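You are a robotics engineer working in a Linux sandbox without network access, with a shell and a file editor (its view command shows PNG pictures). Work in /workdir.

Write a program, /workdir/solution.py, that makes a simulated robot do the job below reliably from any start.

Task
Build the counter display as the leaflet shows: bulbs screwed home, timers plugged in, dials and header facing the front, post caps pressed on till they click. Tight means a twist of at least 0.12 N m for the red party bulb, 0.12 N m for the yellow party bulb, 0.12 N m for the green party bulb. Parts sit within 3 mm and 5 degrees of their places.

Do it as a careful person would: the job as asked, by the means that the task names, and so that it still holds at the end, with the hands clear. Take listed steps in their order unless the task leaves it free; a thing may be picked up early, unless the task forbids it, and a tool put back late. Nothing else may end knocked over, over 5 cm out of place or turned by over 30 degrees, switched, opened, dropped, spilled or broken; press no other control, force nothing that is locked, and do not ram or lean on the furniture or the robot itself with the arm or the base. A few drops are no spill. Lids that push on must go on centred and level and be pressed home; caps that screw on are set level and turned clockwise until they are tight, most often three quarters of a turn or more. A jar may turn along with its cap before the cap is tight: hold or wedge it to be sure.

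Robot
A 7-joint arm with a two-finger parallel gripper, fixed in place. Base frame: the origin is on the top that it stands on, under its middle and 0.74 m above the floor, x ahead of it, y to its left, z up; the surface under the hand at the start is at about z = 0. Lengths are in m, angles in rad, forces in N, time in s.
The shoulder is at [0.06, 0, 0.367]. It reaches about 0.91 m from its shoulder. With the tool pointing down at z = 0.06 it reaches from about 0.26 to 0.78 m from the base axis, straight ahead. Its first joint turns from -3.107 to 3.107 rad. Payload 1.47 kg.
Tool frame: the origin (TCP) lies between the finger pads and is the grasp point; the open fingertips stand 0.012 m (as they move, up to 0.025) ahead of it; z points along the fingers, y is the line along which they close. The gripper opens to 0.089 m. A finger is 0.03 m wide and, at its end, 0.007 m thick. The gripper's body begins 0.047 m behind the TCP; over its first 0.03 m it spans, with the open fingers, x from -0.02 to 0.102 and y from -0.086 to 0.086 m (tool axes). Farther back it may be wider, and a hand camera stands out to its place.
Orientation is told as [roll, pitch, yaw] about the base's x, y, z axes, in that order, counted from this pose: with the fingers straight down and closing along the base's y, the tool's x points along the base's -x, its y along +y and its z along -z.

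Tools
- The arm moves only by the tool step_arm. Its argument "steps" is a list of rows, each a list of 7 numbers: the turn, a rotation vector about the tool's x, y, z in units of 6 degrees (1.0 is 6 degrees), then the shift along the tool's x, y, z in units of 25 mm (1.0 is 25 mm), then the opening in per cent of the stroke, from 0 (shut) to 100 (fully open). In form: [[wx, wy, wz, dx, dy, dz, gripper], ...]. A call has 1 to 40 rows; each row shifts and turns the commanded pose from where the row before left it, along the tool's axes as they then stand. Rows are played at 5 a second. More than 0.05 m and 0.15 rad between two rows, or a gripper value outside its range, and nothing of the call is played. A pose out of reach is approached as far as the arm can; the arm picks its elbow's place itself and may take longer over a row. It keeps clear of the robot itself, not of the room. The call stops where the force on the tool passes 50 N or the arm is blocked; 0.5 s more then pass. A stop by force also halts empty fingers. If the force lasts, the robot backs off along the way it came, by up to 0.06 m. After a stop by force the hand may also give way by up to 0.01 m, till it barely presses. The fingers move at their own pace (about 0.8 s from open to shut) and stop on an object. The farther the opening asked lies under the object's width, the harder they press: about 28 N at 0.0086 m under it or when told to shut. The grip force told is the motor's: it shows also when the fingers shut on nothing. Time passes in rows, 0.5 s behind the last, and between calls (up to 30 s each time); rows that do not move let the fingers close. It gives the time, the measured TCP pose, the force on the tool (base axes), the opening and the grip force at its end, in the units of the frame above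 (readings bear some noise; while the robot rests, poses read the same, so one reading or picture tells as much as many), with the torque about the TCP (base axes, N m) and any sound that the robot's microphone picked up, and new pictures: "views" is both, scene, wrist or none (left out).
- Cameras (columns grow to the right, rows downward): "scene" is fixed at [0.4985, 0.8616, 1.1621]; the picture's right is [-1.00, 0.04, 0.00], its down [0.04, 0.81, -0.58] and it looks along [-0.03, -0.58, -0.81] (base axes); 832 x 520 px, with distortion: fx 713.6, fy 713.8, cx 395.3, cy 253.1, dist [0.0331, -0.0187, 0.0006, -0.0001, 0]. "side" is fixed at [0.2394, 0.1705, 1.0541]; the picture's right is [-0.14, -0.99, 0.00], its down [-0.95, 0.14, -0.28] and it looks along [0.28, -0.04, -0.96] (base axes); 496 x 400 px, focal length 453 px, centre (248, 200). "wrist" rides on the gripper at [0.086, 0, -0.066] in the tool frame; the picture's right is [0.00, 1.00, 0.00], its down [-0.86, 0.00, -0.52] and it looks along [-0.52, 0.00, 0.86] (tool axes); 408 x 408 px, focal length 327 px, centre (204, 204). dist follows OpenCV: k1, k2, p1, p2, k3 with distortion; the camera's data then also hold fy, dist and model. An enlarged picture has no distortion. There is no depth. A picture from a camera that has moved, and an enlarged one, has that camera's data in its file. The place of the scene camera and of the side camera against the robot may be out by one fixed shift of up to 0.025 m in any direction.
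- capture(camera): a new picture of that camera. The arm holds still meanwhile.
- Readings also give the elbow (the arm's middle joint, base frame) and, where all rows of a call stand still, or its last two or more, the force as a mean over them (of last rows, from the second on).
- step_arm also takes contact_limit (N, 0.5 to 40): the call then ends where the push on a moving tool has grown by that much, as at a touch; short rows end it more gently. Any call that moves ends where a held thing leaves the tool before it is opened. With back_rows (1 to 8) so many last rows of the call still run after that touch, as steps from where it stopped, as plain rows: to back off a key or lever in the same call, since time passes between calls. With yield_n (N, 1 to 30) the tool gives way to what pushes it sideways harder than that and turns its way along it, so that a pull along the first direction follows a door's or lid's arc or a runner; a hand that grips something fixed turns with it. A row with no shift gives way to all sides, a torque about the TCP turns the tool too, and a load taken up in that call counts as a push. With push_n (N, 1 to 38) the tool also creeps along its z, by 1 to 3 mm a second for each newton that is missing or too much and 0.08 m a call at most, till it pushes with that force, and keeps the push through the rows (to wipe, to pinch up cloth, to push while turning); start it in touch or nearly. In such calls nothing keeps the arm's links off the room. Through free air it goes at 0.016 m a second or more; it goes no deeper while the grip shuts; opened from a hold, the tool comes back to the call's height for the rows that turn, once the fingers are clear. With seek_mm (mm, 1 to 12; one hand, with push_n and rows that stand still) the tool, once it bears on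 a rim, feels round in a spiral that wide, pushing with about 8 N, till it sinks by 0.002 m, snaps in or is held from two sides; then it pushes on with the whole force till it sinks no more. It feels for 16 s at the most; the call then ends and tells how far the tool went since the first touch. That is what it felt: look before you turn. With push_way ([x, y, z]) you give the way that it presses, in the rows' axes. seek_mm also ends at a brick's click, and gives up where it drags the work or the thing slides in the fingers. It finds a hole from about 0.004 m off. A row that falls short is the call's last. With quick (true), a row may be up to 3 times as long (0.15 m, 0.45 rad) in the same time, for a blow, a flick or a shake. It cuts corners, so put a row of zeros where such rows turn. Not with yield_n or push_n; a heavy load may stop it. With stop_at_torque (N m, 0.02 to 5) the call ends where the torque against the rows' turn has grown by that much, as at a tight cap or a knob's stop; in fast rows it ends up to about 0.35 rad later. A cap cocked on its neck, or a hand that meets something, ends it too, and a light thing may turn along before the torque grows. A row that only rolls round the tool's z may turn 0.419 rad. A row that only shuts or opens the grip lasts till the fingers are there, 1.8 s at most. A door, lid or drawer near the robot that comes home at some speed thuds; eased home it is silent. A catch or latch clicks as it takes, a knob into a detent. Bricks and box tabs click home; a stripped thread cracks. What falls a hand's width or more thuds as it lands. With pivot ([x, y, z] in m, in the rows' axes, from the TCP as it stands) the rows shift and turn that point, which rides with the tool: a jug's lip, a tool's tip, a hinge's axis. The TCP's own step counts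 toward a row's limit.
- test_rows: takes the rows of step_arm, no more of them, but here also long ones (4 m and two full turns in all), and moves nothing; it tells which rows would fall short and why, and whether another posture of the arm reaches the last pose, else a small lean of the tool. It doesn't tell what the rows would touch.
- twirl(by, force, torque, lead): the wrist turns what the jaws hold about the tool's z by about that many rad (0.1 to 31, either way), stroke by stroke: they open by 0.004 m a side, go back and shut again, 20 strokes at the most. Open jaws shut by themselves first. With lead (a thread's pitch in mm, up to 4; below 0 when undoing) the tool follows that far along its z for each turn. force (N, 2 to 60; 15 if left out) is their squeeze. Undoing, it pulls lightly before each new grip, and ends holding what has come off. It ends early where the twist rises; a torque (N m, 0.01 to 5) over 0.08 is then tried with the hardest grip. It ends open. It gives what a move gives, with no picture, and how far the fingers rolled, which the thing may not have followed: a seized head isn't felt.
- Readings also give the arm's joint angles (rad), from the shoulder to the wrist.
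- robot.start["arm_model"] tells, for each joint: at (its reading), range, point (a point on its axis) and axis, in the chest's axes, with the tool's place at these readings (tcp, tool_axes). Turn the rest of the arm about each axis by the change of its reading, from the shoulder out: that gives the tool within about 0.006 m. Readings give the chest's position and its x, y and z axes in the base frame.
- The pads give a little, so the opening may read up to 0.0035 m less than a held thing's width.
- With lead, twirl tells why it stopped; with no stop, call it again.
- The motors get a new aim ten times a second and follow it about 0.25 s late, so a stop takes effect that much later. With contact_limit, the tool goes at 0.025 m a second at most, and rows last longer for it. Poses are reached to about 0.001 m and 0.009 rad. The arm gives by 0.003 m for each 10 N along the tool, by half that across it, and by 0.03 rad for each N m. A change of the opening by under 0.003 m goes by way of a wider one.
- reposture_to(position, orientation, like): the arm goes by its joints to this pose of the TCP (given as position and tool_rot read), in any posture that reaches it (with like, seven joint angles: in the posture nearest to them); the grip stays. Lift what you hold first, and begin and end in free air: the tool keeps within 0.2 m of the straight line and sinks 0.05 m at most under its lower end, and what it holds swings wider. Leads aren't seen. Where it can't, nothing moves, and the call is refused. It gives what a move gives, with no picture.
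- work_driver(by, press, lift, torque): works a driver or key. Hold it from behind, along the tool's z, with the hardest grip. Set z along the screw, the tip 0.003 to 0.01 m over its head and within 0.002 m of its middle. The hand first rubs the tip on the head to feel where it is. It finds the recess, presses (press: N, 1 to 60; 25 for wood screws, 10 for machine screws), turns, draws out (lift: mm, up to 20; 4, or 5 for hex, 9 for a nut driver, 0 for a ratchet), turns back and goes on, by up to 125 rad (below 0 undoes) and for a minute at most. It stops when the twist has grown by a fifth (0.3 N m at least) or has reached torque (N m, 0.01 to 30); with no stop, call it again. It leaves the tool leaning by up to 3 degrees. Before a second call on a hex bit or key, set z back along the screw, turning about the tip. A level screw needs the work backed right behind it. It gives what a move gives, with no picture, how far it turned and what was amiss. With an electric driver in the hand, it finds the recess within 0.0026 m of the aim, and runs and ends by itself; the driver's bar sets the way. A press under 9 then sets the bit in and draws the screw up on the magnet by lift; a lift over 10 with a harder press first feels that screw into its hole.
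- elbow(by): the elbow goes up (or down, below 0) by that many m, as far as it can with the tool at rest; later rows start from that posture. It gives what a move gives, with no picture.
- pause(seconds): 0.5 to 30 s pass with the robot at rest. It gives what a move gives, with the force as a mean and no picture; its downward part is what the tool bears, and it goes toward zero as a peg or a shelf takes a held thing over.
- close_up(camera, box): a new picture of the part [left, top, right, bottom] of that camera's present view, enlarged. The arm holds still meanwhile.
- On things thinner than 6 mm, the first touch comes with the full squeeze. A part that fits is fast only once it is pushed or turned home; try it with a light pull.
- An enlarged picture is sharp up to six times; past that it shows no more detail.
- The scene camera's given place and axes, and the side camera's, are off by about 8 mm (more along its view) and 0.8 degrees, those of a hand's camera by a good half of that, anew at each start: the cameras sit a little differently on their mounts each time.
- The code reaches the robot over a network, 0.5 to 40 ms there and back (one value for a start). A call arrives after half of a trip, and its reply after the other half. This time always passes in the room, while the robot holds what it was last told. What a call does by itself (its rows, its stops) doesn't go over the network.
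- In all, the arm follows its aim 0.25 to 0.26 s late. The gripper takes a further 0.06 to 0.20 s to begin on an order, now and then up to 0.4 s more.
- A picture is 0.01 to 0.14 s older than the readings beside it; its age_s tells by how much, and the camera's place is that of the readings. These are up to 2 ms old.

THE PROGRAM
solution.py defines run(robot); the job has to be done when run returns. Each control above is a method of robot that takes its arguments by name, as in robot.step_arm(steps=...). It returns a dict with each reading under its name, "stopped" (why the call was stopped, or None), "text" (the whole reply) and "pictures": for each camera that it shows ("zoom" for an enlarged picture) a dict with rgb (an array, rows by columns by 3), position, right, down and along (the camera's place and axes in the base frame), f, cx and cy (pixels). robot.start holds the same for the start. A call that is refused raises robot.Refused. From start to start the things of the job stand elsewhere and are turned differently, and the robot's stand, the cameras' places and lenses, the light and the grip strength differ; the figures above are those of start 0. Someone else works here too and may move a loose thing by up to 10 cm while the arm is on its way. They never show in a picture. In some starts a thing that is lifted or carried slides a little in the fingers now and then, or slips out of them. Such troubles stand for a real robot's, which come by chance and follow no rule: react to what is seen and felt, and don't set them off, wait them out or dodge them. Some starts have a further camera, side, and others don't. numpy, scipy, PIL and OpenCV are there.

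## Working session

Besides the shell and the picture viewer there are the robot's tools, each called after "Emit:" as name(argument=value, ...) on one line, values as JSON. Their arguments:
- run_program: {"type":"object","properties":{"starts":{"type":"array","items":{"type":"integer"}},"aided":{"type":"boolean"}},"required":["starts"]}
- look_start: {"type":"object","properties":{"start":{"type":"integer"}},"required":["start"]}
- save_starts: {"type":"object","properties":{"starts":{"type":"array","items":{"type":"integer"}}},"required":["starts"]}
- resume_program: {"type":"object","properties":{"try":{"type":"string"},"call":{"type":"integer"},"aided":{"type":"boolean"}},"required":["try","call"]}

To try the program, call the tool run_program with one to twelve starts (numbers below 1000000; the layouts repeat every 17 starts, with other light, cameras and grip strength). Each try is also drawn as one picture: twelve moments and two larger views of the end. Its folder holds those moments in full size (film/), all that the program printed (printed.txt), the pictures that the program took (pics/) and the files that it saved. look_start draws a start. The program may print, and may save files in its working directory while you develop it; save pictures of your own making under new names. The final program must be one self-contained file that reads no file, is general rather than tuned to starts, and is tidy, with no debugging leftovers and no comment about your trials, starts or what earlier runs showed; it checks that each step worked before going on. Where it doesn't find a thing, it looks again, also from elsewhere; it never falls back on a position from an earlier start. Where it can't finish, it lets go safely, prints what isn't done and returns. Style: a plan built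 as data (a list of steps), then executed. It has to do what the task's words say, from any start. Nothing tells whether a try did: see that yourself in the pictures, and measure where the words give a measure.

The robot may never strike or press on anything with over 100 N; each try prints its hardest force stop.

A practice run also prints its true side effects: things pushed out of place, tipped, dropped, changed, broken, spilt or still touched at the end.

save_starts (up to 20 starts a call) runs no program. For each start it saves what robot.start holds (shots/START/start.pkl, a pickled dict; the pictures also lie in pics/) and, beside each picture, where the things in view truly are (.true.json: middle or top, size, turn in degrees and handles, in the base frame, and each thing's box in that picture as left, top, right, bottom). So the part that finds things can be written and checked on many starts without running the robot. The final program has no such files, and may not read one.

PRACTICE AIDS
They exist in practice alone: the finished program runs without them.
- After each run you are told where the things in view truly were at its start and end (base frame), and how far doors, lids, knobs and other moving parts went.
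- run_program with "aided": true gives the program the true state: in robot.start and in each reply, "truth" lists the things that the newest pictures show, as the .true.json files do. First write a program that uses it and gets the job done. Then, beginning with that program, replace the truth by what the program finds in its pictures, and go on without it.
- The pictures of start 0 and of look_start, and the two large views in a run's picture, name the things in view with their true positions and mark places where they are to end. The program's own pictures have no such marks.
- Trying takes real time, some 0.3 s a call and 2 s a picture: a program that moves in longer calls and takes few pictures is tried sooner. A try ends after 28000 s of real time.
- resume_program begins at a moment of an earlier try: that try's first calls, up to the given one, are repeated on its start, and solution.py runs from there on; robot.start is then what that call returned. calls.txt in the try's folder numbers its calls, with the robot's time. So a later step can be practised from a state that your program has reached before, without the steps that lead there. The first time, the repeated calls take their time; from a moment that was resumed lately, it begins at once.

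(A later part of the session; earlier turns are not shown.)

```bash
cd /workdir && cat dev/src/50_parts.py dev/src/60_cell.py
```

```text
# ---------------------------------------------------------------- the parts; each has its origin in the middle of its foot

@dataclass(frozen=True)
class Colour:
    """A hue with its tolerance, in degrees, and a mix of channels that sets it off from grey and from wood."""
    hue: float
    leeway: float
    mix: tuple

    def paint(self, rgb):
        hue, saturation, value = np.moveaxis(cv2.cvtColor(rgb, cv2.COLOR_RGB2HSV), -1, 0)
        miss = np.abs((hue - self.hue + 180) % 360 - 180)
        return ramp(miss, self.leeway, self.leeway / 2) * ramp(saturation, 0.3, 0.5) * ramp(value, 12, 25)


RED, ORANGE = Colour(357, 14, (1, -1.4, 0.4)), Colour(18, 11, (1, -1.4, 0.4))
YELLOW, GREEN = Colour(48, 12, (-0.3, 1, -0.7)), Colour(138, 40, (-1.3, 1.5, -0.2))
BLUE = Colour(205, 16, (-1, 0, 1))


@dataclass
class Grip:
    """The tool's pose in the part's frame, the width between the pads, and the opening to come with.

    tip: the angle by which the closing fingers tip the part over its x axis.
    rolls: how far the part may roll from one pad towards the other.
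    """
    tool: np.ndarray
    width: float
    opening: float
    cost: float
    tip: float = 0.0
    rolls: tuple = (0,)

    def on(self, T):
        return T @ spin(X, self.tip) @ self.tool


def turns(count):
    return [spin(Z, 2 * np.pi * i / count) for i in range(count)]


def both_ways(*degrees):
    return np.unique(np.outer((-DEG, DEG), degrees))


def pinches(at, sides, width, opening, leans, depths, cost=0.0, axes=np.eye(4), **details):
    """Grips with the camera to one of the `sides` and the fingertips one of the `depths` past a point."""
    return [Grip(pose(at) @ axes @ hand_pose((0, 0, 0), side, lean) @ pose((depth - tip_reach(width)) * Z),
                 width, opening, cost + 0.5 * rank, **details)
            for side in sides for lean in leans for rank, depth in enumerate(depths)]


def nips(at, sides, width, slopes, cost, face):
    """Grips on the edges of a thin part, from either face, that a lower corner of the fingertips barely passes.

    `face` has its z square to the part; the slopes are those of the hand over that face, in degrees.
    """
    grips = []
    for flip, side, slope, (rank, depth) in itertools.product((0, np.pi), sides, slopes, enumerate((0.006, 0.0012))):
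        lean = (90 - slope) * DEG
        corner = (0.015 * np.sign(-lean), 0, tip_reach(width))
        tool = pose(at) @ face @ spin(Y, flip) @ hand_pose(-depth * Z, side, lean) @ pose(np.negative(corner))
        grips.append(Grip(tool, width, width + 0.010, cost + rank))
    return grips


class Kind:
    """What the parts of one kind share.

    anchor: the middle of its bulk.
    blocks, balls: the part as an obstacle and as a load.
    alike: the turns that leave it the same; lookalike: those that leave only its silhouette the same.
    tumbles: the turns, in degrees, that bring it into its ways of lying, grouped by how far these are from upright.
    steady: the groups of tumbles in which it may be laid down.
    blur, headings: how coarsely its place, and how finely its heading, is searched for.
    play: how far it may rise, tilt about its own x and y, and turn, where it stands.
    wobble: how far it may tilt and turn in its seat if it is not home.
    makeshifts: other turns in which it goes into its seat, with their costs.
    outlook: how far above its seat the hand stops to look.
    probe: how far it goes into its seat with hardly any force.
    depth, push: how far the hand takes it in, and with what force; sunk: how far it is in when it is home.
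    top, press: where and how hard the fingertips press it home.
    """
    alike = lookalike = turns(1)
    steady = makeshifts = ()
    blur, headings = 0.008, 24
    wobble = (0.04, 0.04, 0.03)
    corners = (0,)
    outlook, probe = 0.025, 0.007
    push, press = 5, 12
    clicks = False

    def __init__(self, colour=None):
        self.colour = colour
        self.rests = [(stage, self.resting(turn)) for stage, group in enumerate(self.tumbles) for turn in group]

    @property
    def sunk(self):
        return self.depth

    def resting(self, turn):
        """Its pose, turned like this, on a level surface and with its anchor over the origin."""
        T = pose(turn=np.multiply(turn, DEG)) @ pose(-self.anchor)
        return raised(T, max(np.abs(B[2, :3]) @ half + rounding - B[2, 3] for B, half, rounding in moved(T, self.blocks)))

    def faces_right(self, view, T):
        return True

    def entering(self, corner, inset, height):
        """Its pose as it comes to its seat, in the frame of the seat's mouth."""
        return pose(height * Z)


class Card(Kind):
    """A flat part that goes into its seat with one lower corner first.  The hand camera sees it edge on."""
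    wobble = (0.003, 0.08, 0.01)
    corners = (-1, 1)
    tumbles = [[(0, 0, 0)], [(90, 0, 0), (-90, 0, 0)]]

    def entering(self, corner, inset, height, slope=1.0):
        tip = corner * self.HALF * X
        return pose(tip + (-corner * inset, 0, height), corner * slope * self.SLOPE * Y) @ pose(-tip)


class Bulb(Kind):
    anchor, RADIUS, SLIGHT = 0.0563 * Z, 0.0222, both_ways(0, 4, 8, 12)
    blocks = [block(anchor, (0, 0, 0), RADIUS), block((0, 0, 0.02), (0, 0, 0.013), 0.007)]
    balls = np.array([(*anchor, RADIUS), (0, 0, 0.007, 0.007), (0, 0, 0.024, 0.01)])
    alike = turns(12)
    tumbles = [[(0, 0, 0)], [(73, 0, 0)]]
    play = (0.001, 0.04, 0.04, 1e-6)
    depth, sunk = 0.0115, 0.0202
    steady = (1,)
    grips = (pinches(anchor, [0], 0.045, 0.060, np.arange(-45, 16, 15) * DEG, (0.020, 0.014, 0.009), rolls=SLIGHT)
             + pinches(anchor, np.arange(12) * 30 * DEG, 0.045, 0.056, both_ways(0, 20), (0.012,), 3,
                       spin(X, -73 * DEG), rolls=SLIGHT))

    def outline(self, eye):
        stem = np.vstack([cone_outline((0.004, 0.0069), (0.021, 0.0069), eye, BRIGHT, 8, either=1),
                          cone_outline((0.023, 0.0083), (0.029, 0.0103), eye, BRIGHT, 5, either=1),
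                          near_side(ring(0.0035 * Z, 0.0065, BRIGHT, 24, either=1), eye),
                          near_side(ring(0.023 * Z, 0.008, BRIGHT, 24), eye)])
        aside = norm(np.cross(unit(stem[:, :3] - eye), self.anchor - eye), axis=1)
        return np.vstack([ball_outline(self.anchor, self.RADIUS, eye, self.colour.mix, 48),
                          stem[aside > self.RADIUS + 0.001]])


class Timer(Kind):
    anchor, top, DIAL, FACE = 0.035 * Z, 0.0555 * Z, np.array((0, -0.018, 0.0555)), 0.0512
    HALF = np.array((0.0259, 0.0439, 0.0163))
    blocks = [block(anchor, HALF - 0.005, 0.005), block(DIAL - 0.004 * Z, (0.018, 0.018, 0), 0.004),
              block(0.011 * Z, (0.0095, 0, 0.0085), 0.0025)]
    balls = np.array(grid((-0.009, 0.009), (-0.027, -0.009, 0.009, 0.027), (0.037,), 0.018)
                     + grid((-0.0095, 0.0095), (0,), (0.003, 0.011), 0.003))
    tumbles = [[(0, 0, 0), (23, 0, 0), (-23, 0, 0)], [(90, 0, 0), (-90, 0, 0)], [(0, 49, 0), (0, -49, 0)],
               [(0, 90, 0), (0, -90, 0), (180, 0, 0)]]
    play = (0.003, 0.2, 0.2, 0.2)
    blur = 0.014
    depth, push, press = 0.019, 20, 38
    clicks, steady = True, (0, 1, 3)
    grips = (sum((pinches((0, y, 0.035), both_ways(90), 0.052, 0.066, np.arange(-135, 136, 15) * DEG, (0.011, 0.005, 0),
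                          20 * abs(y)) for y in (0, -0.012, 0.012, -0.024, 0.024)), [])
             + sum((pinches((0, 0, 0.035), both_ways(90), 0.056, 0.072, both_ways(0, 15, 30), (0.016, 0.011), 12 * abs(roll),
                            spin(Y, roll), rolls=both_ways(0, 12, 24)) for roll in both_ways(12, 24)), [])
             + pinches((0, 0.024, 0.035), (0, np.pi), 0.0326, 0.050, both_ways(30, 45, 60, 75, 90), (0.004, -0.002),
                       axes=spin(X, -np.pi / 2)))

    def outline(self, eye):
        rim = ring(self.DIAL, 0.022, -BRIGHT, 40)
        details = [skyline(rim, eye) if eye[2] > self.DIAL[2] else near_side(rim, eye)]
        if eye[2] > self.DIAL[2]:
            details += [near_side(ring((*self.DIAL[:2], self.FACE), 0.022, -BRIGHT, 40), eye)]
            details += [ring((x, 0.023, self.FACE), 0.0025, -BRIGHT, 8) for x in (-0.0096, 0.0096)]
        details += [placed(pose(at), cone_outline((0.002, 0.0023), (0.018, 0.0023), eye - at, BRIGHT, 5, either=1))
                    for at in (-0.0095 * X, 0.0095 * X)]
        details = np.vstack(details)
        return np.vstack([box_outline(self.anchor, self.HALF, eye, BRIGHT, 0.007, 0.006, either=1),
                          details[~screened(eye, details[:, :3], [block(self.anchor, self.HALF - 0.001)])]])


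class Ticket(Card):
    HALF, SLOPE, HOOK = 0.025, 14 * DEG, 0.004
    anchor, top = 0.018 * Z, 0.036 * Z
    blocks = [block(anchor, (HALF, 0.0015, 0.018))]
    balls = np.array(grid(np.linspace(-0.022, 0.022, 7), (0,), (0.003, 0.018, 0.033), 0.003))
    lookalike = turns(1) + [pose(top, np.pi * Y)]
    steady, makeshifts = (1,), [(spin(Z, np.pi), 3)]
    blur = 0.014
    play = (1e-4, 0.04, 1e-4, 0.04)
    outlook, depth = 0.09, 0.0092
    grips = (pinches(0.027 * Z, (0, np.pi), 0.003, 0.014, both_ways(0, 12, 24, 32), (0.010, 0.006, 0.003))
             + pinches(0.027 * Z, both_ways(90), 0.050, 0.060, both_ways(0, 10, 20, 30), (0.010, 0.006, 0.003), 2)
             + nips(0.021 * Z, both_ways(90), 0.050, (25, 30, 37, 45, 60, 75, 90), 4, spin(X, np.pi / 2))
             + nips(anchor, (0, np.pi), 0.036, (90,), 5, spin(X, np.pi / 2)))

    def outline(self, eye):
        shape = box_outline(self.anchor, (self.HALF, 0.0015, 0.018), eye, self.colour.mix, 0.003)
        if abs(unit(eye)[1]) < 0.25:
            return shape
        field = frame((0, 0, 0), 0.0203, 0.0079, np.negative(self.colour.mix), 8, 0.2)
        return np.vstack([shape, placed(pose((0, 0.0015 * np.sign(eye[1]), 0.0174), np.pi / 2 * X), field)])

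    def faces_right(self, view, T):
        """Whether the lettering is above the price field.  Only a ticket that lies down can be the wrong way up."""
        bands = [apply(T, np.array(grid((-0.001, 0.001), (0,), (z - 0.001, z, z + 0.001), 0))[:, None, :3]
                       + np.linspace(-0.009, 0.009, 19)[:, None] * X) for z in (0.0305, 0.0045)]
        upper, lower = (np.abs(np.diff(view.colours(view.project(band))[..., 2])).mean() for band in bands)
        return tilt_of(T) < 0.3 or upper > lower


class Post(Kind):
    LENGTH = 0.177
    anchor, top = LENGTH / 2 * Z, LENGTH * Z
    blocks = [block(anchor, (0.008, 0.008, LENGTH / 2))]
    balls = np.array(grid((0,), (0,), np.linspace(0.009, LENGTH - 0.009, 12), 0.01))
    lookalike = turns(4)
    tumbles = [[(0, 0, 0)], [(90, 0, 0), (-90, 0, 0), (0, 90, 0), (0, -90, 0)]]
    steady, makeshifts = (1,), [(turn, 8) for turn in lookalike[1:]]
    blur, headings = 0.025, 72
    play = (1e-4, 0.006, 0.006, 0.03)
    probe, depth = 0.018, 0.035
    SIDES = np.arange(4) * 90 * DEG
    grips = (pinches(top - 0.015 * Z, SIDES, 0.016, 0.036, both_ways(0, 12, 24), (0.022,))
             + pinches(top - 0.03 * Z, SIDES, 0.016, 0.036, both_ways(35, 45, 60), (0, -0.003, -0.006, -0.009), 1)
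             + pinches(anchor, SIDES, 0.016, 0.036, both_ways(75, 90, 105), (0.005, 0.001), 1))

    def outline(self, eye):
        top = self.top
        shape = [box_outline(self.anchor, (0.008, 0.008, self.LENGTH / 2), eye, BRIGHT, 0.006, either=1),
                 line(top - 0.008 * (X + Y), top - 0.008 * (X - Y), -X, BRIGHT, 6, either=1),
                 line(top - 0.004 * Y, top + 0.004 * Y, X, BRIGHT, 6)]
        for side in (-Y, Y):
            shape += [line(top + 0.008 * (side - X), top + 0.008 * (side + X), side, BRIGHT, 6, either=1),
                      line(top + 0.005 * side, top + 0.005 * side + 0.008 * X, -side, BRIGHT, 4, 0.2)]
            if eye[0] > 0.02:
                lip = 0.008 * X + 0.002 * side
                shape.append(line(lip + 0.04 * Z, lip + 0.165 * Z, side, -BRIGHT, 12))
        return np.vstack(shape)


class Header(Card):
    HALF, HEIGHT, SLOPE, HOOK = 0.119, 0.130, 5 * DEG, 0.007
    anchor, top = HEIGHT / 2 * Z, HEIGHT * Z
    blocks = [block(anchor, (HALF, 0.0015, HEIGHT / 2))]
    balls = np.array(grid(np.linspace(-0.114, 0.114, 13), (0,), np.linspace(0.005, 0.125, 6), 0.005))
    lookalike = [spin(X, lean * DEG) @ turn for turn in turns(2) for lean in (0, -3, 3)]
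    blur = 0.04
    play = (1e-4, 0.03, 1e-4, 0.02)
    depth, push = 0.142, 8
    grips = sum((pinches((x, 0, 0.122), (0, np.pi), 0.003, 0.040, both_ways(0, 15, 30, 42), (0.0245,),
                         20 * abs(x) + 300 * tip ** 2, tip=tip)
                 for x in (0, -0.02, 0.02, -0.04, 0.04) for tip in both_ways(0, 2.7, 5.4)), [])

    def outline(self, eye):
        printed = eye[1] < -0.02
        sides = box_outline(self.anchor, (self.HALF, 0.0015, self.HEIGHT / 2), eye,
                            self.colour.mix if printed else BRIGHT, 0.008, either=not printed)
        top = [line((-self.HALF, y, self.HEIGHT), (self.HALF, y, self.HEIGHT), np.sign(y) * Y, BRIGHT, 20, 0.02, 1)
               for y in (-0.0015, 0.0015)]
        return np.vstack([sides[sides[:, 2] < self.HEIGHT - 0.001], *top])

    def faces_right(self, view, T):
        """Whether the face in view is blue just where the printed one should be."""
        side = apply(inv(T), view.pose[:3, 3])[1]
        spots = apply(T, self.balls[self.balls[:, 2] > 0.04, :3])
        spots = spots[view.sees(spots)]
        if abs(side) < 0.04 or len(spots) < 10:
            return True
        return (view.look_up(self.colour.paint(view.rgb), spots).mean() > 0.25) == (side < 0)


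class Cap(Kind):
    anchor, top = 0.009 * Z, 0.018 * Z
    blocks = [block(anchor, (0.0115, 0.0115, 0.009))]
    balls = np.array(grid((-0.004, 0.004), (-0.004, 0.004), (0.009,), 0.009))
    alike = turns(4)
    tumbles = [[(0, 0, 0)], [(90, 0, 0)], [(180, 0, 0)]]
    play = (1e-4, 1e-4, 1e-4, 0.2)
    depth, push, press = 0.009, 12, 20
    clicks, steady = True, (0, 1, 2)
    grips = pinches(anchor, [0], 0.023, 0.040, np.arange(-135, 136, 15) * DEG, (0.005, 0.001, -0.003, -0.007))

    def outline(self, eye):
        mouth = frame((0, 0, 0), 0.0083, 0.0083, -BRIGHT, 5) if eye[2] < -0.02 else NO_EDGES
        return np.vstack([box_outline(self.anchor, (0.0113, 0.0113, 0.0092), eye, self.colour.mix, 0.0025, 0.0012),
                          mouth])


@dataclass(eq=False)
class Part:
    """A part, where it was last believed to be in the base frame, and whether it is known to be there."""
    kind: Kind
    pose: np.ndarray
    seen: bool = True
    fitted: bool = False

    @property
    def place(self):
        return apply(self.pose, self.kind.anchor)


# ---------------------------------------------------------------- finding postures and ways between them

@dataclass
class Exit:
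    """Straight moves that lead from a pose into the open, and the posture there."""
    path: list
    q: np.ndarray
    length: float


class Cell:
    """The arm among the things around it."""

    def __init__(self, arm):
        self.arm, self.chain = arm, arm.chain
        self.kit = self.board = None
        self.parts = []
        self.held = self.hold = None

    def carry(self, part, hold):
        """Notes which part is in the hand, if any, and its pose in the tool frame."""
        self.held, self.hold = part, hold
        self.arm.load = NO_LOAD if part is None else np.c_[apply(hold, part.kind.balls[:, :3]), part.kind.balls[:, 3]]

    def blocks(self, *without):
        found = STAND + [block((0, 0, -0.1), (2, 2, 0.1))]
        if self.kit is not None:
            found += moved(self.kit, PLINTH) + moved(self.board, BOARD + BACKDROP)
        for part in self.parts:
            if part.seen and part is not self.held and part not in without:
                found += moved(part.pose, part.kind.blocks)
        return found

    def level(self, point):
        """The height of the surface under a point."""
        for (B, half, _) in moved(self.kit, PLINTH[-1:]) + moved(self.board, BOARD[:1]):
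            if (np.abs(apply(inv(B), point)) < half)[:2].all():
                return B[2, 3] + half[2]
        return 0.0

    def free_spots(self, part, count=3):
        """Places on the board, some way apart, with the most room round them."""
        spots = apply(self.board, np.array(grid(np.arange(-0.36, 0.37, 0.02), np.arange(-0.04, 0.19, 0.02), [0.02], 0))[:, :3])
        gaps = clearance(spots[:, None], 0, [(B, half, rounding) for B, half, rounding in self.blocks(part)
                                             if B[2, 3] > BOARD_TOP])
        found = []
        for _ in range(count):
            found.append(spots[gaps.argmax()] * (1, 1, 0) + BOARD_TOP * Z)
            gaps[norm(spots - found[-1], axis=1) < 0.1] = -1
        return found

    def move_kit(self, kit):
        """Notes the plinth's new pose; what is fitted to it goes along."""
        for part in self.parts:
            if part.fitted:
                part.pose = kit @ inv(self.kit) @ part.pose
        self.kit = kit

    def rate(self, paths, balls, blocks, margin=0.0):
        """What each short path of tool poses (n, m, 4, 4) costs; infinite if it is out of reach or not free."""
        costs, gaps = np.full(len(paths), np.inf), np.ones(len(paths))
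        free = np.flatnonzero(tilt_of(paths[:, 0] @ DOWN) < 65 * DEG)
        for i in range(paths.shape[1]):
            gaps[free] = np.minimum(gaps[free], room(paths[free, i], balls, blocks))
            free = free[gaps[free] > margin]
        if len(free):
            q, reached, cost = None, True, 0
            for i in range(paths.shape[1]):
                q, there = self.chain.solve(paths[free, i], q)
                reached &= there & (clearance(*self.chain.body(q, NO_LOAD), blocks) > 0.01)
                cost = np.maximum(cost, self.chain.awkwardness(q))
            cost += 0.03 * np.abs(q - self.arm.q).sum(1) + 2 * ramp(gaps[free], margin + 0.008, margin) ** 2
            costs[free] = np.where(reached, cost, np.inf)
        return costs

    def open_to(self, opening):
        """Sets the opening of the empty hand, first drawing it back if the fingers would meet something."""
        arm = self.arm
        if abs(opening - arm.opening) > 0.001:
            balls = np.vstack([finger_balls(gap) for gap in np.linspace(arm.gap, opening, 5)])
            for _ in range(3):
                if room(arm.tool[None], balls, self.blocks())[0] < 0.005:
                    arm.glide(arm.tool @ pose(-0.025 * Z))
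            arm.set_opening(opening)

    def exits(self, T, q, balls, blocks):
        """Ways up from a pose, and from there in or out, that end in a posture fit to sweep the joints from."""
        outward = unit((T[:3, 3] - self.chain.shoulder) * (1, 1, 0))
        least = min(room(T[None], balls, blocks)[0] - 0.002, 0.008)
        found = []
        for first in (Z, -T[:3, 2]):
            for up, out in itertools.product((0, 0.05, 0.1, 0.17, 0.25), (0, 0.06, -0.06, 0.14, -0.14, -0.28)):
                above = pose(up * first) @ T
                path = [above] * bool(up) + [pose(out * outward) @ above] * bool(out)
                gaps = room(along([T] + path), balls, blocks)
                if gaps.min() > least and gaps[-1] > 0.03:
                    found.append(Exit(path, q, up + abs(out)))
        if not found:
            return []
        corners = np.array([(way.path or [T])[0] for way in found])
        stops, turned = self.chain.solve(corners, np.tile(q, (len(found), 1)))
        stops, reached = self.chain.solve(np.array([(way.path or [T])[-1] for way in found]), stops)
        easy = turned & reached & (stops[:, 3] < self.chain.high[3] - 0.06)
        return [Exit(way.path, stop, way.length) for way, stop, ok in zip(found, stops, easy) if ok]

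    def is_free(self, a, b, balls, blocks):
        """Whether a sweep of the joints keeps its distance, which at its ends may be less."""
        centres, radii = self.chain.body(sweep(a, b), balls)
        gaps = clearance(centres, radii, blocks)
        ends = [gaps[end] + 0.15 * norm(centres - centres[end], axis=2).max(1) for end in (0, -1)]
        return min(gaps[0], gaps[-1]) > 0.004 and (gaps >= np.minimum(np.minimum(*ends) - 0.002, 0.025)).all()

    def legs(self, a, b):
        """Splits a sweep of the joints until the tool keeps near the straight line in each piece."""
        places = self.chain.forward(sweep(a, b))[0][:, :3, 3]
        stray = norm(places - np.linspace(places[0], places[-1], len(places)), axis=1).max()
        if stray < 0.16 and places[:, 2].min() > min(places[0, 2], places[-1, 2]) - 0.03:
            return [b]
        return self.legs(a, (a + b) / 2) + self.legs((a + b) / 2, b)

    def swing(self, q):
        """Sweeps the joints to a posture.  A part is carried the same way, but slowly and in straight moves."""
        arm = self.arm
        if self.held or not all(arm.reposture(leg) for leg in self.legs(arm.q, q)):
            poses = self.chain.forward(sweep(arm.q, q))[0]
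            arm.glide(*poses[:0:-3][::-1])
            if not is_near(arm.tool, poses[-1], 0.01, 0.05) and not arm.reposture(q):
                raise Trouble('the arm does not get there')

    def travel(self, goal):
        """Brings the tool to a pose: straight into the open, a sweep of the joints, and straight in again."""
        arm, balls, blocks = self.arm, self.arm.balls(), self.blocks()
        if is_near(arm.tool, goal, 0.12, 0.3):
            gaps = room(np.array([between(arm.tool, goal, share) for share in np.linspace(0, 1, 12)]), balls, blocks)
            if gaps.min() > min(gaps[0], gaps[-1], 0.012) - 0.002:
                return arm.glide(goal)
        q, reached = self.chain.solve(goal[None])
        entries = self.exits(goal, q[0], balls, blocks) if reached[0] else []
        for attempt in range(3 * bool(entries)):
            pairs = sorted(itertools.product(self.exits(arm.tool, arm.q, balls, blocks), entries),
                           key=lambda pair: sum(way.length + 0.1 * bool(way.path) for way in pair))
            out, entry = next(((out, entry) for out, entry in pairs[:40] + pairs[40::len(pairs) // 100 + 1]
                               if self.is_free(out.q, entry.q, balls, blocks)), (None, None))
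            if out is None:
                if attempt:
                    break
                arm.move(raised(arm.tool @ pose(-0.04 * Z), 0.02), pace=0.005, contact_limit=8)
                continue
            if out.path:
                arm.glide(*out.path)
                if not self.is_free(arm.q, entry.q, balls, blocks):
                    continue
            self.swing(entry.q)
            if entry.path:
                arm.glide(*entry.path[-2::-1], goal)
            return
        raise Trouble('there is no free way')


def room(poses, balls, blocks):
    return clearance(carried(poses, balls), balls[:, 3], blocks)


def along(corners):
    """Poses at short intervals on straight moves that keep the tool's orientation."""
    places = [np.linspace(a[:3, 3], b[:3, 3], int(apart(a, b)[0] / 0.012) + 2) for a, b in zip(corners, corners[1:])]
    places = np.vstack([corners[0][:3, 3]] + places)
    poses = np.tile(corners[0], (len(places), 1, 1))
    poses[:, :3, 3] = places
    return poses


def sweep(a, b):
    return np.linspace(a, b, int(np.abs(b - a).max() / 0.04) + 6)
```

```bash
cd /workdir && cat dev/src/70_eyes.py
```

```text
# ---------------------------------------------------------------- looking with the hand camera

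def is_sound(result, support=0.5):
    return result.support > support and result.count >= 20


def settle(views, kind, guess, slide, loose=False):
    """The pose of a part that lies near the guess, and the fit.  Unless `loose`, it keeps to its way of lying."""
    pivot, play, along = guess @ pose(kind.anchor), kind.play, 0.01
    level = pose(pivot[:3, 3])
    if loose:
        pivot, play = level, (0.008, 0.2, 0.2, 0.2)
    elif tilt_of(guess) > 0.3:
        pivot, play = level, (1e-4, 1e-4, 1e-4, 0.2) if isinstance(kind, Card) else (0.002, 0.08, 0.08, 0.2)
    elif isinstance(kind, Card) and abs(unit(apply(inv(pivot), views[0].pose[:3, 3]))[1]) < 0.25:
        along = 0.0002
    return fit_pose(views, kind.outline, guess, (along, 0.01, play[0]), play[1:],
                    (0.003, 0.002, 0.0012, 0.0007, 0.0005), slide, pivot)


def bedded(kind, T, level):
    """The pose of a card that lies quite flat on the level, if T is nearly that; or else T."""
    anchor = apply(T, kind.anchor)
    for _, rest in kind.rests[1:]:
        turn = T @ inv(rest)
        if isinstance(kind, Card) and tilt_of(turn) < 0.1 and abs(anchor[2] - level) < 0.005:
            return pose((*anchor[:2], level), azimuth(turn[:, 0]) * Z) @ rest
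    return T


def recognise(view, kind, guess, slide):
    """Like settle, but it also tries the part turned round, and gives None if the part is not there."""
    best, least = None, 0
    for turn in kind.lookalike:
        found, result = settle([view], kind, guess @ turn, slide)
        if is_sound(result) and result.merit > least and kind.faces_right(view, found):
            best, least = (found, result), 1.15 * result.merit
    return best


def likeness(view, kind, T, reach):
    """A quick measure of how well the part shows within reach of T, and the pixel that its anchor then has."""
    seen = inv(view.pose) @ T
    anchor = apply(seen, kind.anchor)
    shape = kind.outline(inv(seen)[:3, 3])[::2]
    shape = shape[view.sees(apply(T, shape[:, :3]))]
    if len(shape) < 10:
        return -1, view.pixels(anchor)
    shift, score = best_shift(view, shape, *edge_pixels(view, shape, seen), reach * view.focal[0] / anchor[2], 8)
    return score * len(shape) ** 0.3, view.pixels(anchor) + shift


def peaks(view, kind, marks):
    """The pixels round which the marks of a part crowd, the likeliest first."""
    scale = view.focal[0] / norm(view.on_level(view.centre, 0.04) - view.pose[:3, 3])
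    marks = cv2.GaussianBlur(marks, (0, 0), kind.blur * scale)
    size = 2 * int(1.5 * kind.blur * scale) + 1
    rows, columns = np.nonzero((marks == cv2.dilate(marks, np.ones((size, size)))) & (marks > 0.03))
    found = []
    for pixel in np.c_[columns, rows][np.argsort(-marks[rows, columns])][:300]:
        if all(norm(pixel - other) > size / 2 for other in found):
            found.append(pixel)
    return found


def ways_of_lying(view, kind, pixel, level, count=6):
    """The poses, all unlike each other, that go best with a part that shows at this pixel."""
    def shown(T, where):
        anchor = apply(T, kind.anchor)
        return pose(view.on_level(where, anchor[2]) - anchor) @ T

    rated = []
    for _, rest in kind.rests:
        for turn in turns(kind.headings)[:kind.headings // (len(kind.alike) if abs(rest[2, 2]) > 0.99 else 1)]:
            T = raised(turn @ rest, level)
            score, where = likeness(view, kind, shown(T, pixel), 2 * kind.blur)
            rated.append((score, shown(T, where)))
    found = []
    for _, T in sorted(rated, key=lambda pair: -pair[0]):
        if len(found) < count and all(apart(T, other)[1] > 20 * DEG for other in found):
            found.append(T)
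    return found


class Eyes:
    """Finds the kit and its parts, and sees how a part lies in the hand."""

    def __init__(self, cell):
        self.cell, self.arm = cell, cell.arm
        self.mount, self.balance = np.eye(4), 1.0

    def view(self, box=None):
        view = View(self.arm.picture(box), self.mount, self.balance)
        view.fingers = moved(self.arm.tool, finger_blocks(self.arm.gap))
        if self.cell.held:
            self.cell.held.pose = self.arm.tool @ self.cell.hold
        return view

    def focus(self, view, part=None):
        """Sets what may hide a part, or else the plinth, in this view."""
        cell = self.cell
        view.screens = view.fingers + [piece for other in cell.parts if other.seen and other is not part
                                       for piece in moved(other.pose, other.kind.blocks)]
        if part:
            view.screens += moved(cell.kit, PLINTH) + moved(cell.board, BOARD[1:])
        return view

    def look_at(self, point, distance, sides=None, slant=20 * DEG, part=None, margin=0.015):
        """A view of a point, if it can be had from one of the azimuths `sides` and that far off the vertical."""
        cell = self.cell
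        aim = apply(CAMERA_IN_TOOL, distance * unit(np.array((0, -0.08, 1))))
        ways = np.array(list(itertools.product(np.arange(12) * 30 * DEG, np.array((-20, -5, 10, 25)) * DEG)))
        poses = np.array([hand_pose(point, *way) @ pose(-aim) for way in ways])
        blocks = cell.blocks()
        costs = cell.rate(poses[:, None], self.arm.balls(), blocks, margin) + 2 * np.abs(27 * DEG - ways[:, 1] - slant)
        if sides is not None:
            costs += 1.5 * np.abs(wrap(ways[:, :1] - sides)).min(1)
        if part:
            spots = apply(part.pose, part.kind.balls[:, :3])
            costs += [3 * screened(eye, spots, cell.blocks(part)).mean() for eye in (poses @ CAMERA_IN_TOOL)[:, :3, 3]]
        for i in np.argsort(costs)[:4]:
            if np.isfinite(costs[i]):
                try:
                    cell.travel(poses[i])
                    return self.view()
                except Lost:
                    raise
                except Trouble:
                    continue
        raise Trouble('there is no place to look from')

    def glance(self):
        """The kit's rough pose from the fixed cameras; the arm makes way for them if it has to."""
        arm = self.arm
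        cameras = [name for name in ('scene', 'side') if name in arm.robot.start['pictures']]
        for swing in (0, 0.9, -0.9, 0.01):
            if swing:
                self.cell.travel(hand_pose((0.06 + 0.33 * np.cos(swing), 0.33 * np.sin(swing), 0.42), swing))
            for name in cameras + ['wrist']:
                kit = find_plinth(View(arm.robot.capture(camera=name)['pictures'][name]))
                if kit is not None:
                    yield kit

    def survey(self, homes):
        """Finds the kit, measures the hand camera's mount on the plinth, and looks where the parts are."""
        cell = self.cell
        for kit in self.glance():
            self.lay_out(kit, homes)
            first = self.look_at(apply(kit, 0.05 * Z), 0.38, slant=10 * DEG, margin=0.06)
            kit = find_plinth(first)
            if kit is not None:
                break
        else:
            raise Trouble('the plinth is not to be seen')
        self.lay_out(kit, homes)
        self.balance = white_balance(first, kit)
        views, heading = [first], azimuth(kit[:, 0])
        for at, distance, side, slant in (((0.27, 0.07, 0.05), 0.34, 180, 15), ((0.13, 0, 0.06), 0.17, 90, 30),
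                                          ((0, -0.01, 0.06), 0.19, 200, 30), ((-0.13, 0, 0.06), 0.17, 0, 30),
                                          ((-0.27, 0.07, 0.08), 0.36, 0, 20)):
            views.append(self.look_at(apply(cell.kit, at), distance, heading + side * DEG, slant * DEG, margin=0.03))
            self.align(views)
        if self.align(views).support < 0.5:
            raise Trouble('the pictures of the plinth do not agree')
        self.lay_out(cell.kit, homes)
        overviews = [views[1] if apply(inv(cell.kit), part.place)[0] > 0 else views[-1] for part in cell.parts]
        for part, view in zip(cell.parts, overviews):
            self.track(part, view)
        for part, view in zip(cell.parts, overviews):
            if not part.seen:
                self.search(part, view)

    def lay_out(self, kit, homes):
        self.cell.kit = self.cell.board = kit
        self.cell.parts = [Part(kind, kit @ home) for kind, home in homes]

    def align(self, views):
        """Refines the kit's pose and the camera's mount on all views so far."""
        for view in views:
            self.focus(view)
        self.cell.kit, self.mount, result = calibrate(
            views, self.cell.kit, self.mount, (0.01, 0.01, 1e-5, 1e-5, 1e-5, 0.03), (0.005,) * 3 + (0.012,) * 3, 0.012)
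        for view in views:
            view.pose = view.given @ self.mount
        return result

    def check_plinth(self, view):
        """Follows the plinth if it has shifted a little; False if it is not where it was."""
        kit, result = fit_pose([self.focus(view)], plinth_outline, self.cell.kit, (0.002, 0.002, 1e-6),
                               (1e-6, 1e-6, 0.003), (0.003, 0.0015, 0.0008, 0.0005))
        if result.support > 0.5 and result.count > 40:
            self.cell.move_kit(kit)
        return result.support > 0.5 or result.tried < 40

    def refind_plinth(self):
        cell = self.cell
        for side in np.arange(3) * 120 * DEG:
            view = self.focus(self.look_at(apply(cell.kit, 0.05 * Z), 0.34, side, 10 * DEG, margin=0.04))
            fits = [fit_pose([view], plinth_outline, guess, (0.01, 0.01, 1e-6), (1e-6, 1e-6, 0.05),
                             (0.005, 0.003, 0.002, 0.001, 0.0006), 0.02) for guess in [cell.kit] + plinth_guesses(view)]
            kit, result = max(fits, key=lambda pair: pair[1].merit)
            if result.support > 0.55 and result.count > 40:
                return cell.move_kit(kit)
        raise Trouble('the plinth is not to be seen')

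    def track(self, part, view):
        """Whether a view shows the part about where it was; its pose is then brought up to date."""
        found = recognise(self.focus(view, part), part.kind, part.pose, 0.008)
        part.seen = bool(found) and is_sound(found[1], 0.65)
        if part.seen:
            part.pose = found[0]
        return part.seen

    def clutter(self, view, part):
        """A picture of the edges that no known thing accounts for."""
        cell, eye = self.cell, view.pose[:3, 3]
        pixels = np.stack(np.meshgrid(np.arange(1, view.size[0], 3), np.arange(1, view.size[1], 3)), -1)
        points = view.on_level(pixels, -0.003).reshape(-1, 3)
        slabs = moved(cell.kit, PLINTH[-1:]) + moved(cell.board, BOARD[:1])
        things = view.fingers + [piece for piece in cell.blocks(part) if piece[0][2, 3] > 0
                                 and not any(np.array_equal(piece[0], slab[0]) for slab in slabs)]
        known, brush = 0, np.ones((5, 5))
        for blocks, spread in [(things, cv2.MORPH_DILATE)] + [([slab], cv2.MORPH_GRADIENT) for slab in slabs]:
            known |= cv2.morphologyEx(screened(eye, points, blocks).reshape(pixels.shape[:2]).astype(np.uint8), spread, brush)
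        light = cv2.GaussianBlur(np.log(view.rgb.mean(-1) + 15), (0, 0), 1.2)
        return ramp(np.hypot(*np.gradient(light)), 0.012, 0.03) * (cv2.resize(known, tuple(view.size)) == 0)

    def sightings(self, part, view):
        """Poses, with their fits, in which a part shows in places that no known thing takes up."""
        kind, cell = part.kind, self.cell
        twins = [other.place for other in cell.parts if other.kind is kind and other.seen and other is not part]

        def is_open(point):
            x, y, _ = apply(inv(cell.board), point)
            return abs(x) < 0.65 and -0.35 < y < 0.26 and all(norm((point - twin)[:2]) > 0.02 for twin in twins)

        marks = kind.colour.paint(view.rgb) if kind.colour else self.clutter(view, part)
        spots = [(pixel, view.on_level(pixel, 0.03)) for pixel in peaks(self.focus(view, part), kind, marks)]
        spots = [(pixel, point) for pixel, point in spots if is_open(point) and view.sees(point[None] + 0.01 * Z)[0]]
        for pixel, point in spots[:4 if kind.colour else 2]:
            fits = [settle([view], kind, T, 0.004) for T in ways_of_lying(view, kind, pixel, cell.level(point))]
            yield sorted((pair for pair in fits if is_open(apply(pair[0], kind.anchor))), key=lambda pair: -pair[1].merit)

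    def study(self, part, guesses):
        """Settles from two sides how a part lies, given the likely poses; False if none of them fits."""
        kind, part.pose = part.kind, guesses[0]
        part.seen, side = True, azimuth(part.pose[:, 2]) + 40 * DEG
        views = [self.focus(self.look_at(part.place, 0.18 + kind.anchor[2], side + turn, 35 * DEG, part), part)
                 for turn in (0, np.pi)]
        guesses = guesses + [part.pose @ turn for turn in kind.lookalike[1:]]
        for view in views:
            guesses += ways_of_lying(view, kind, view.project(part.place), self.cell.level(part.place), 4)
        fits = [settle(views, kind, T, 0.006, loose=True) for T in guesses]
        found, result = max(fits, key=lambda pair: pair[1].merit * all(kind.faces_right(view, pair[0]) for view in views))
        part.seen = is_sound(result, 0.55)
        if part.seen:
            part.pose = found
        return part.seen

    def spot(self, part, view):
        """Looks for a part all over a view, and from nearer by unless it plainly stands upright; True if it is found."""
        found = []
        for fits in self.sightings(part, view):
            if fits and is_sound(fits[0][1], 0.45):
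                T, result = fits[0]
                if result.support > 0.8 and tilt_of(T) < 0.1 and len(part.kind.lookalike) == 1:
                    part.pose, part.seen = T, True
                    return True
                found.append(fits)
                if result.support > 0.7:
                    break
        found.sort(key=lambda fits: -fits[0][1].support)
        return any(self.study(part, [T for T, _ in fits[:4]]) for fits in found[:2])

    def search(self, part, view=None):
        """Looks for a part: in the given view, from round where it was, and then all over the board."""
        cell, last, part.seen = self.cell, part.pose, False
        near = np.r_[part.place[:2], 0.04]
        stations = sorted((apply(cell.board, (x, y, 0.03)) for y in (0.1, -0.15) for x in (-0.35, 0, 0.35)),
                          key=lambda point: norm(point - near))
        for i, point in enumerate([None] * bool(view) + [near] * 2 + stations):
            try:
                if point is not None:
                    cell.open_to(STROKE)
                    view = self.look_at(point, 0.26 if point is near else 0.36, 2.2 * i, 25 * DEG)
                if self.track(part, view) or self.spot(part, view):
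                    return
            except Trouble:
                part.seen = False
            part.pose = last

    def review(self, point):
        """Looks whether the loose parts round a point are still where they were."""
        self.cell.open_to(STROKE)
        view = self.look_at(point, 0.3)
        near = [part for part in self.cell.parts if not part.fitted and norm(part.place - point) < 0.13]
        for part in [part for part in near if not self.track(part, view)]:
            self.search(part, view)

    def check_hold(self, view, rolls):
        """Measures how the part lies between the pads, where it can slide and turn."""
        cell, part = self.cell, self.cell.held
        kind, seen = part.kind, inv(CAMERA_IN_TOOL @ self.mount)
        free = (0.003, 0.0002, 0.003, 0.001 + 0.2 * max(rolls), 0.05, 0.001)

        def measure(views, hold, reaches, slide=0.0):
            result = fit([(self.focus(each, part), kind.outline, lambda values: seen @ nudge(values) @ hold)
                          for each in views], free, reaches, slide)
            return nudge(result.values) @ hold, result

        hold, result = measure([view], cell.hold, (0.0012, 0.0012, 0.0007))
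        if result.support < 0.75:
            trials = [pose(turn=(roll, swing, 0)) @ cell.hold for roll in rolls for swing in np.arange(-24, 25, 3) * DEG]
            trials.sort(key=lambda trial: -likeness(view, kind, self.arm.tool @ trial, 0.006)[0])
            fits = [measure([view], trial, (0.002, 0.0012, 0.0007), 0.006) for trial in trials[:6]] + [(hold, result)]
            hold, result = max(fits, key=lambda pair: pair[1].merit * (1 - 0.5 * apart(pair[0], cell.hold)[1]))
        if is_sound(result):
            points = apply(self.arm.tool @ hold, kind.outline(apply(inv(hold), CAMERA_IN_TOOL[:3, 3]))[:, :3])
            points = points[view.sees(points)]
            rows = view.project(points)[:, 1]
            views = [view, self.view(view.box_around(points[rows < rows.min() + 60], 12))]
            cell.carry(part, measure(views, hold, (0.001, 0.0006, 0.0004))[0])

    def shows_home(self, part, goal, views):
        """Whether the views show a part at its goal, to within 3 mm and 5 degrees."""
        kind = part.kind
        goal = min((goal @ turn for turn in kind.alike), key=lambda T: apart(T, part.pose)[1])
        found, result = fit_pose([self.focus(view, part) for view in views], kind.outline, goal, (0.0001, 0.0001, 0.006),
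                                 kind.wobble, (0.004, 0.003, 0.002, 0.0012, 0.0007, 0.0005))
        part.seen = is_sound(result) and all(kind.faces_right(view, found) for view in views)
        if part.seen:
            part.pose = found
        return part.seen and misplacement(kind, found, goal) < 1

    def inspect(self, part, goal):
        """Looks, from several sides if need be, whether a part is at its goal."""
        kind, views = part.kind, []
        front = azimuth(self.cell.kit[:, 1]) + np.array((0, np.pi))
        for turn in (0, 0.7, -0.7):
            sides = front + turn if turn or isinstance(kind, Card) else None
            distance = 0.13 + 2 * kind.anchor[2] * (1 + abs(turn))
            part.seen = True
            views.append(self.look_at(apply(goal, kind.anchor), distance, sides, 45 * DEG, part))
            if self.shows_home(part, goal, views):
                return True
        return False


def misplacement(kind, T, goal):
    """How far a part is from its place, as a share of what is allowed."""
    distance = norm(apply(T, kind.anchor) - apply(goal, kind.anchor))
    return max(distance / 0.003, apart(T, goal)[1] / (5 * DEG))
```

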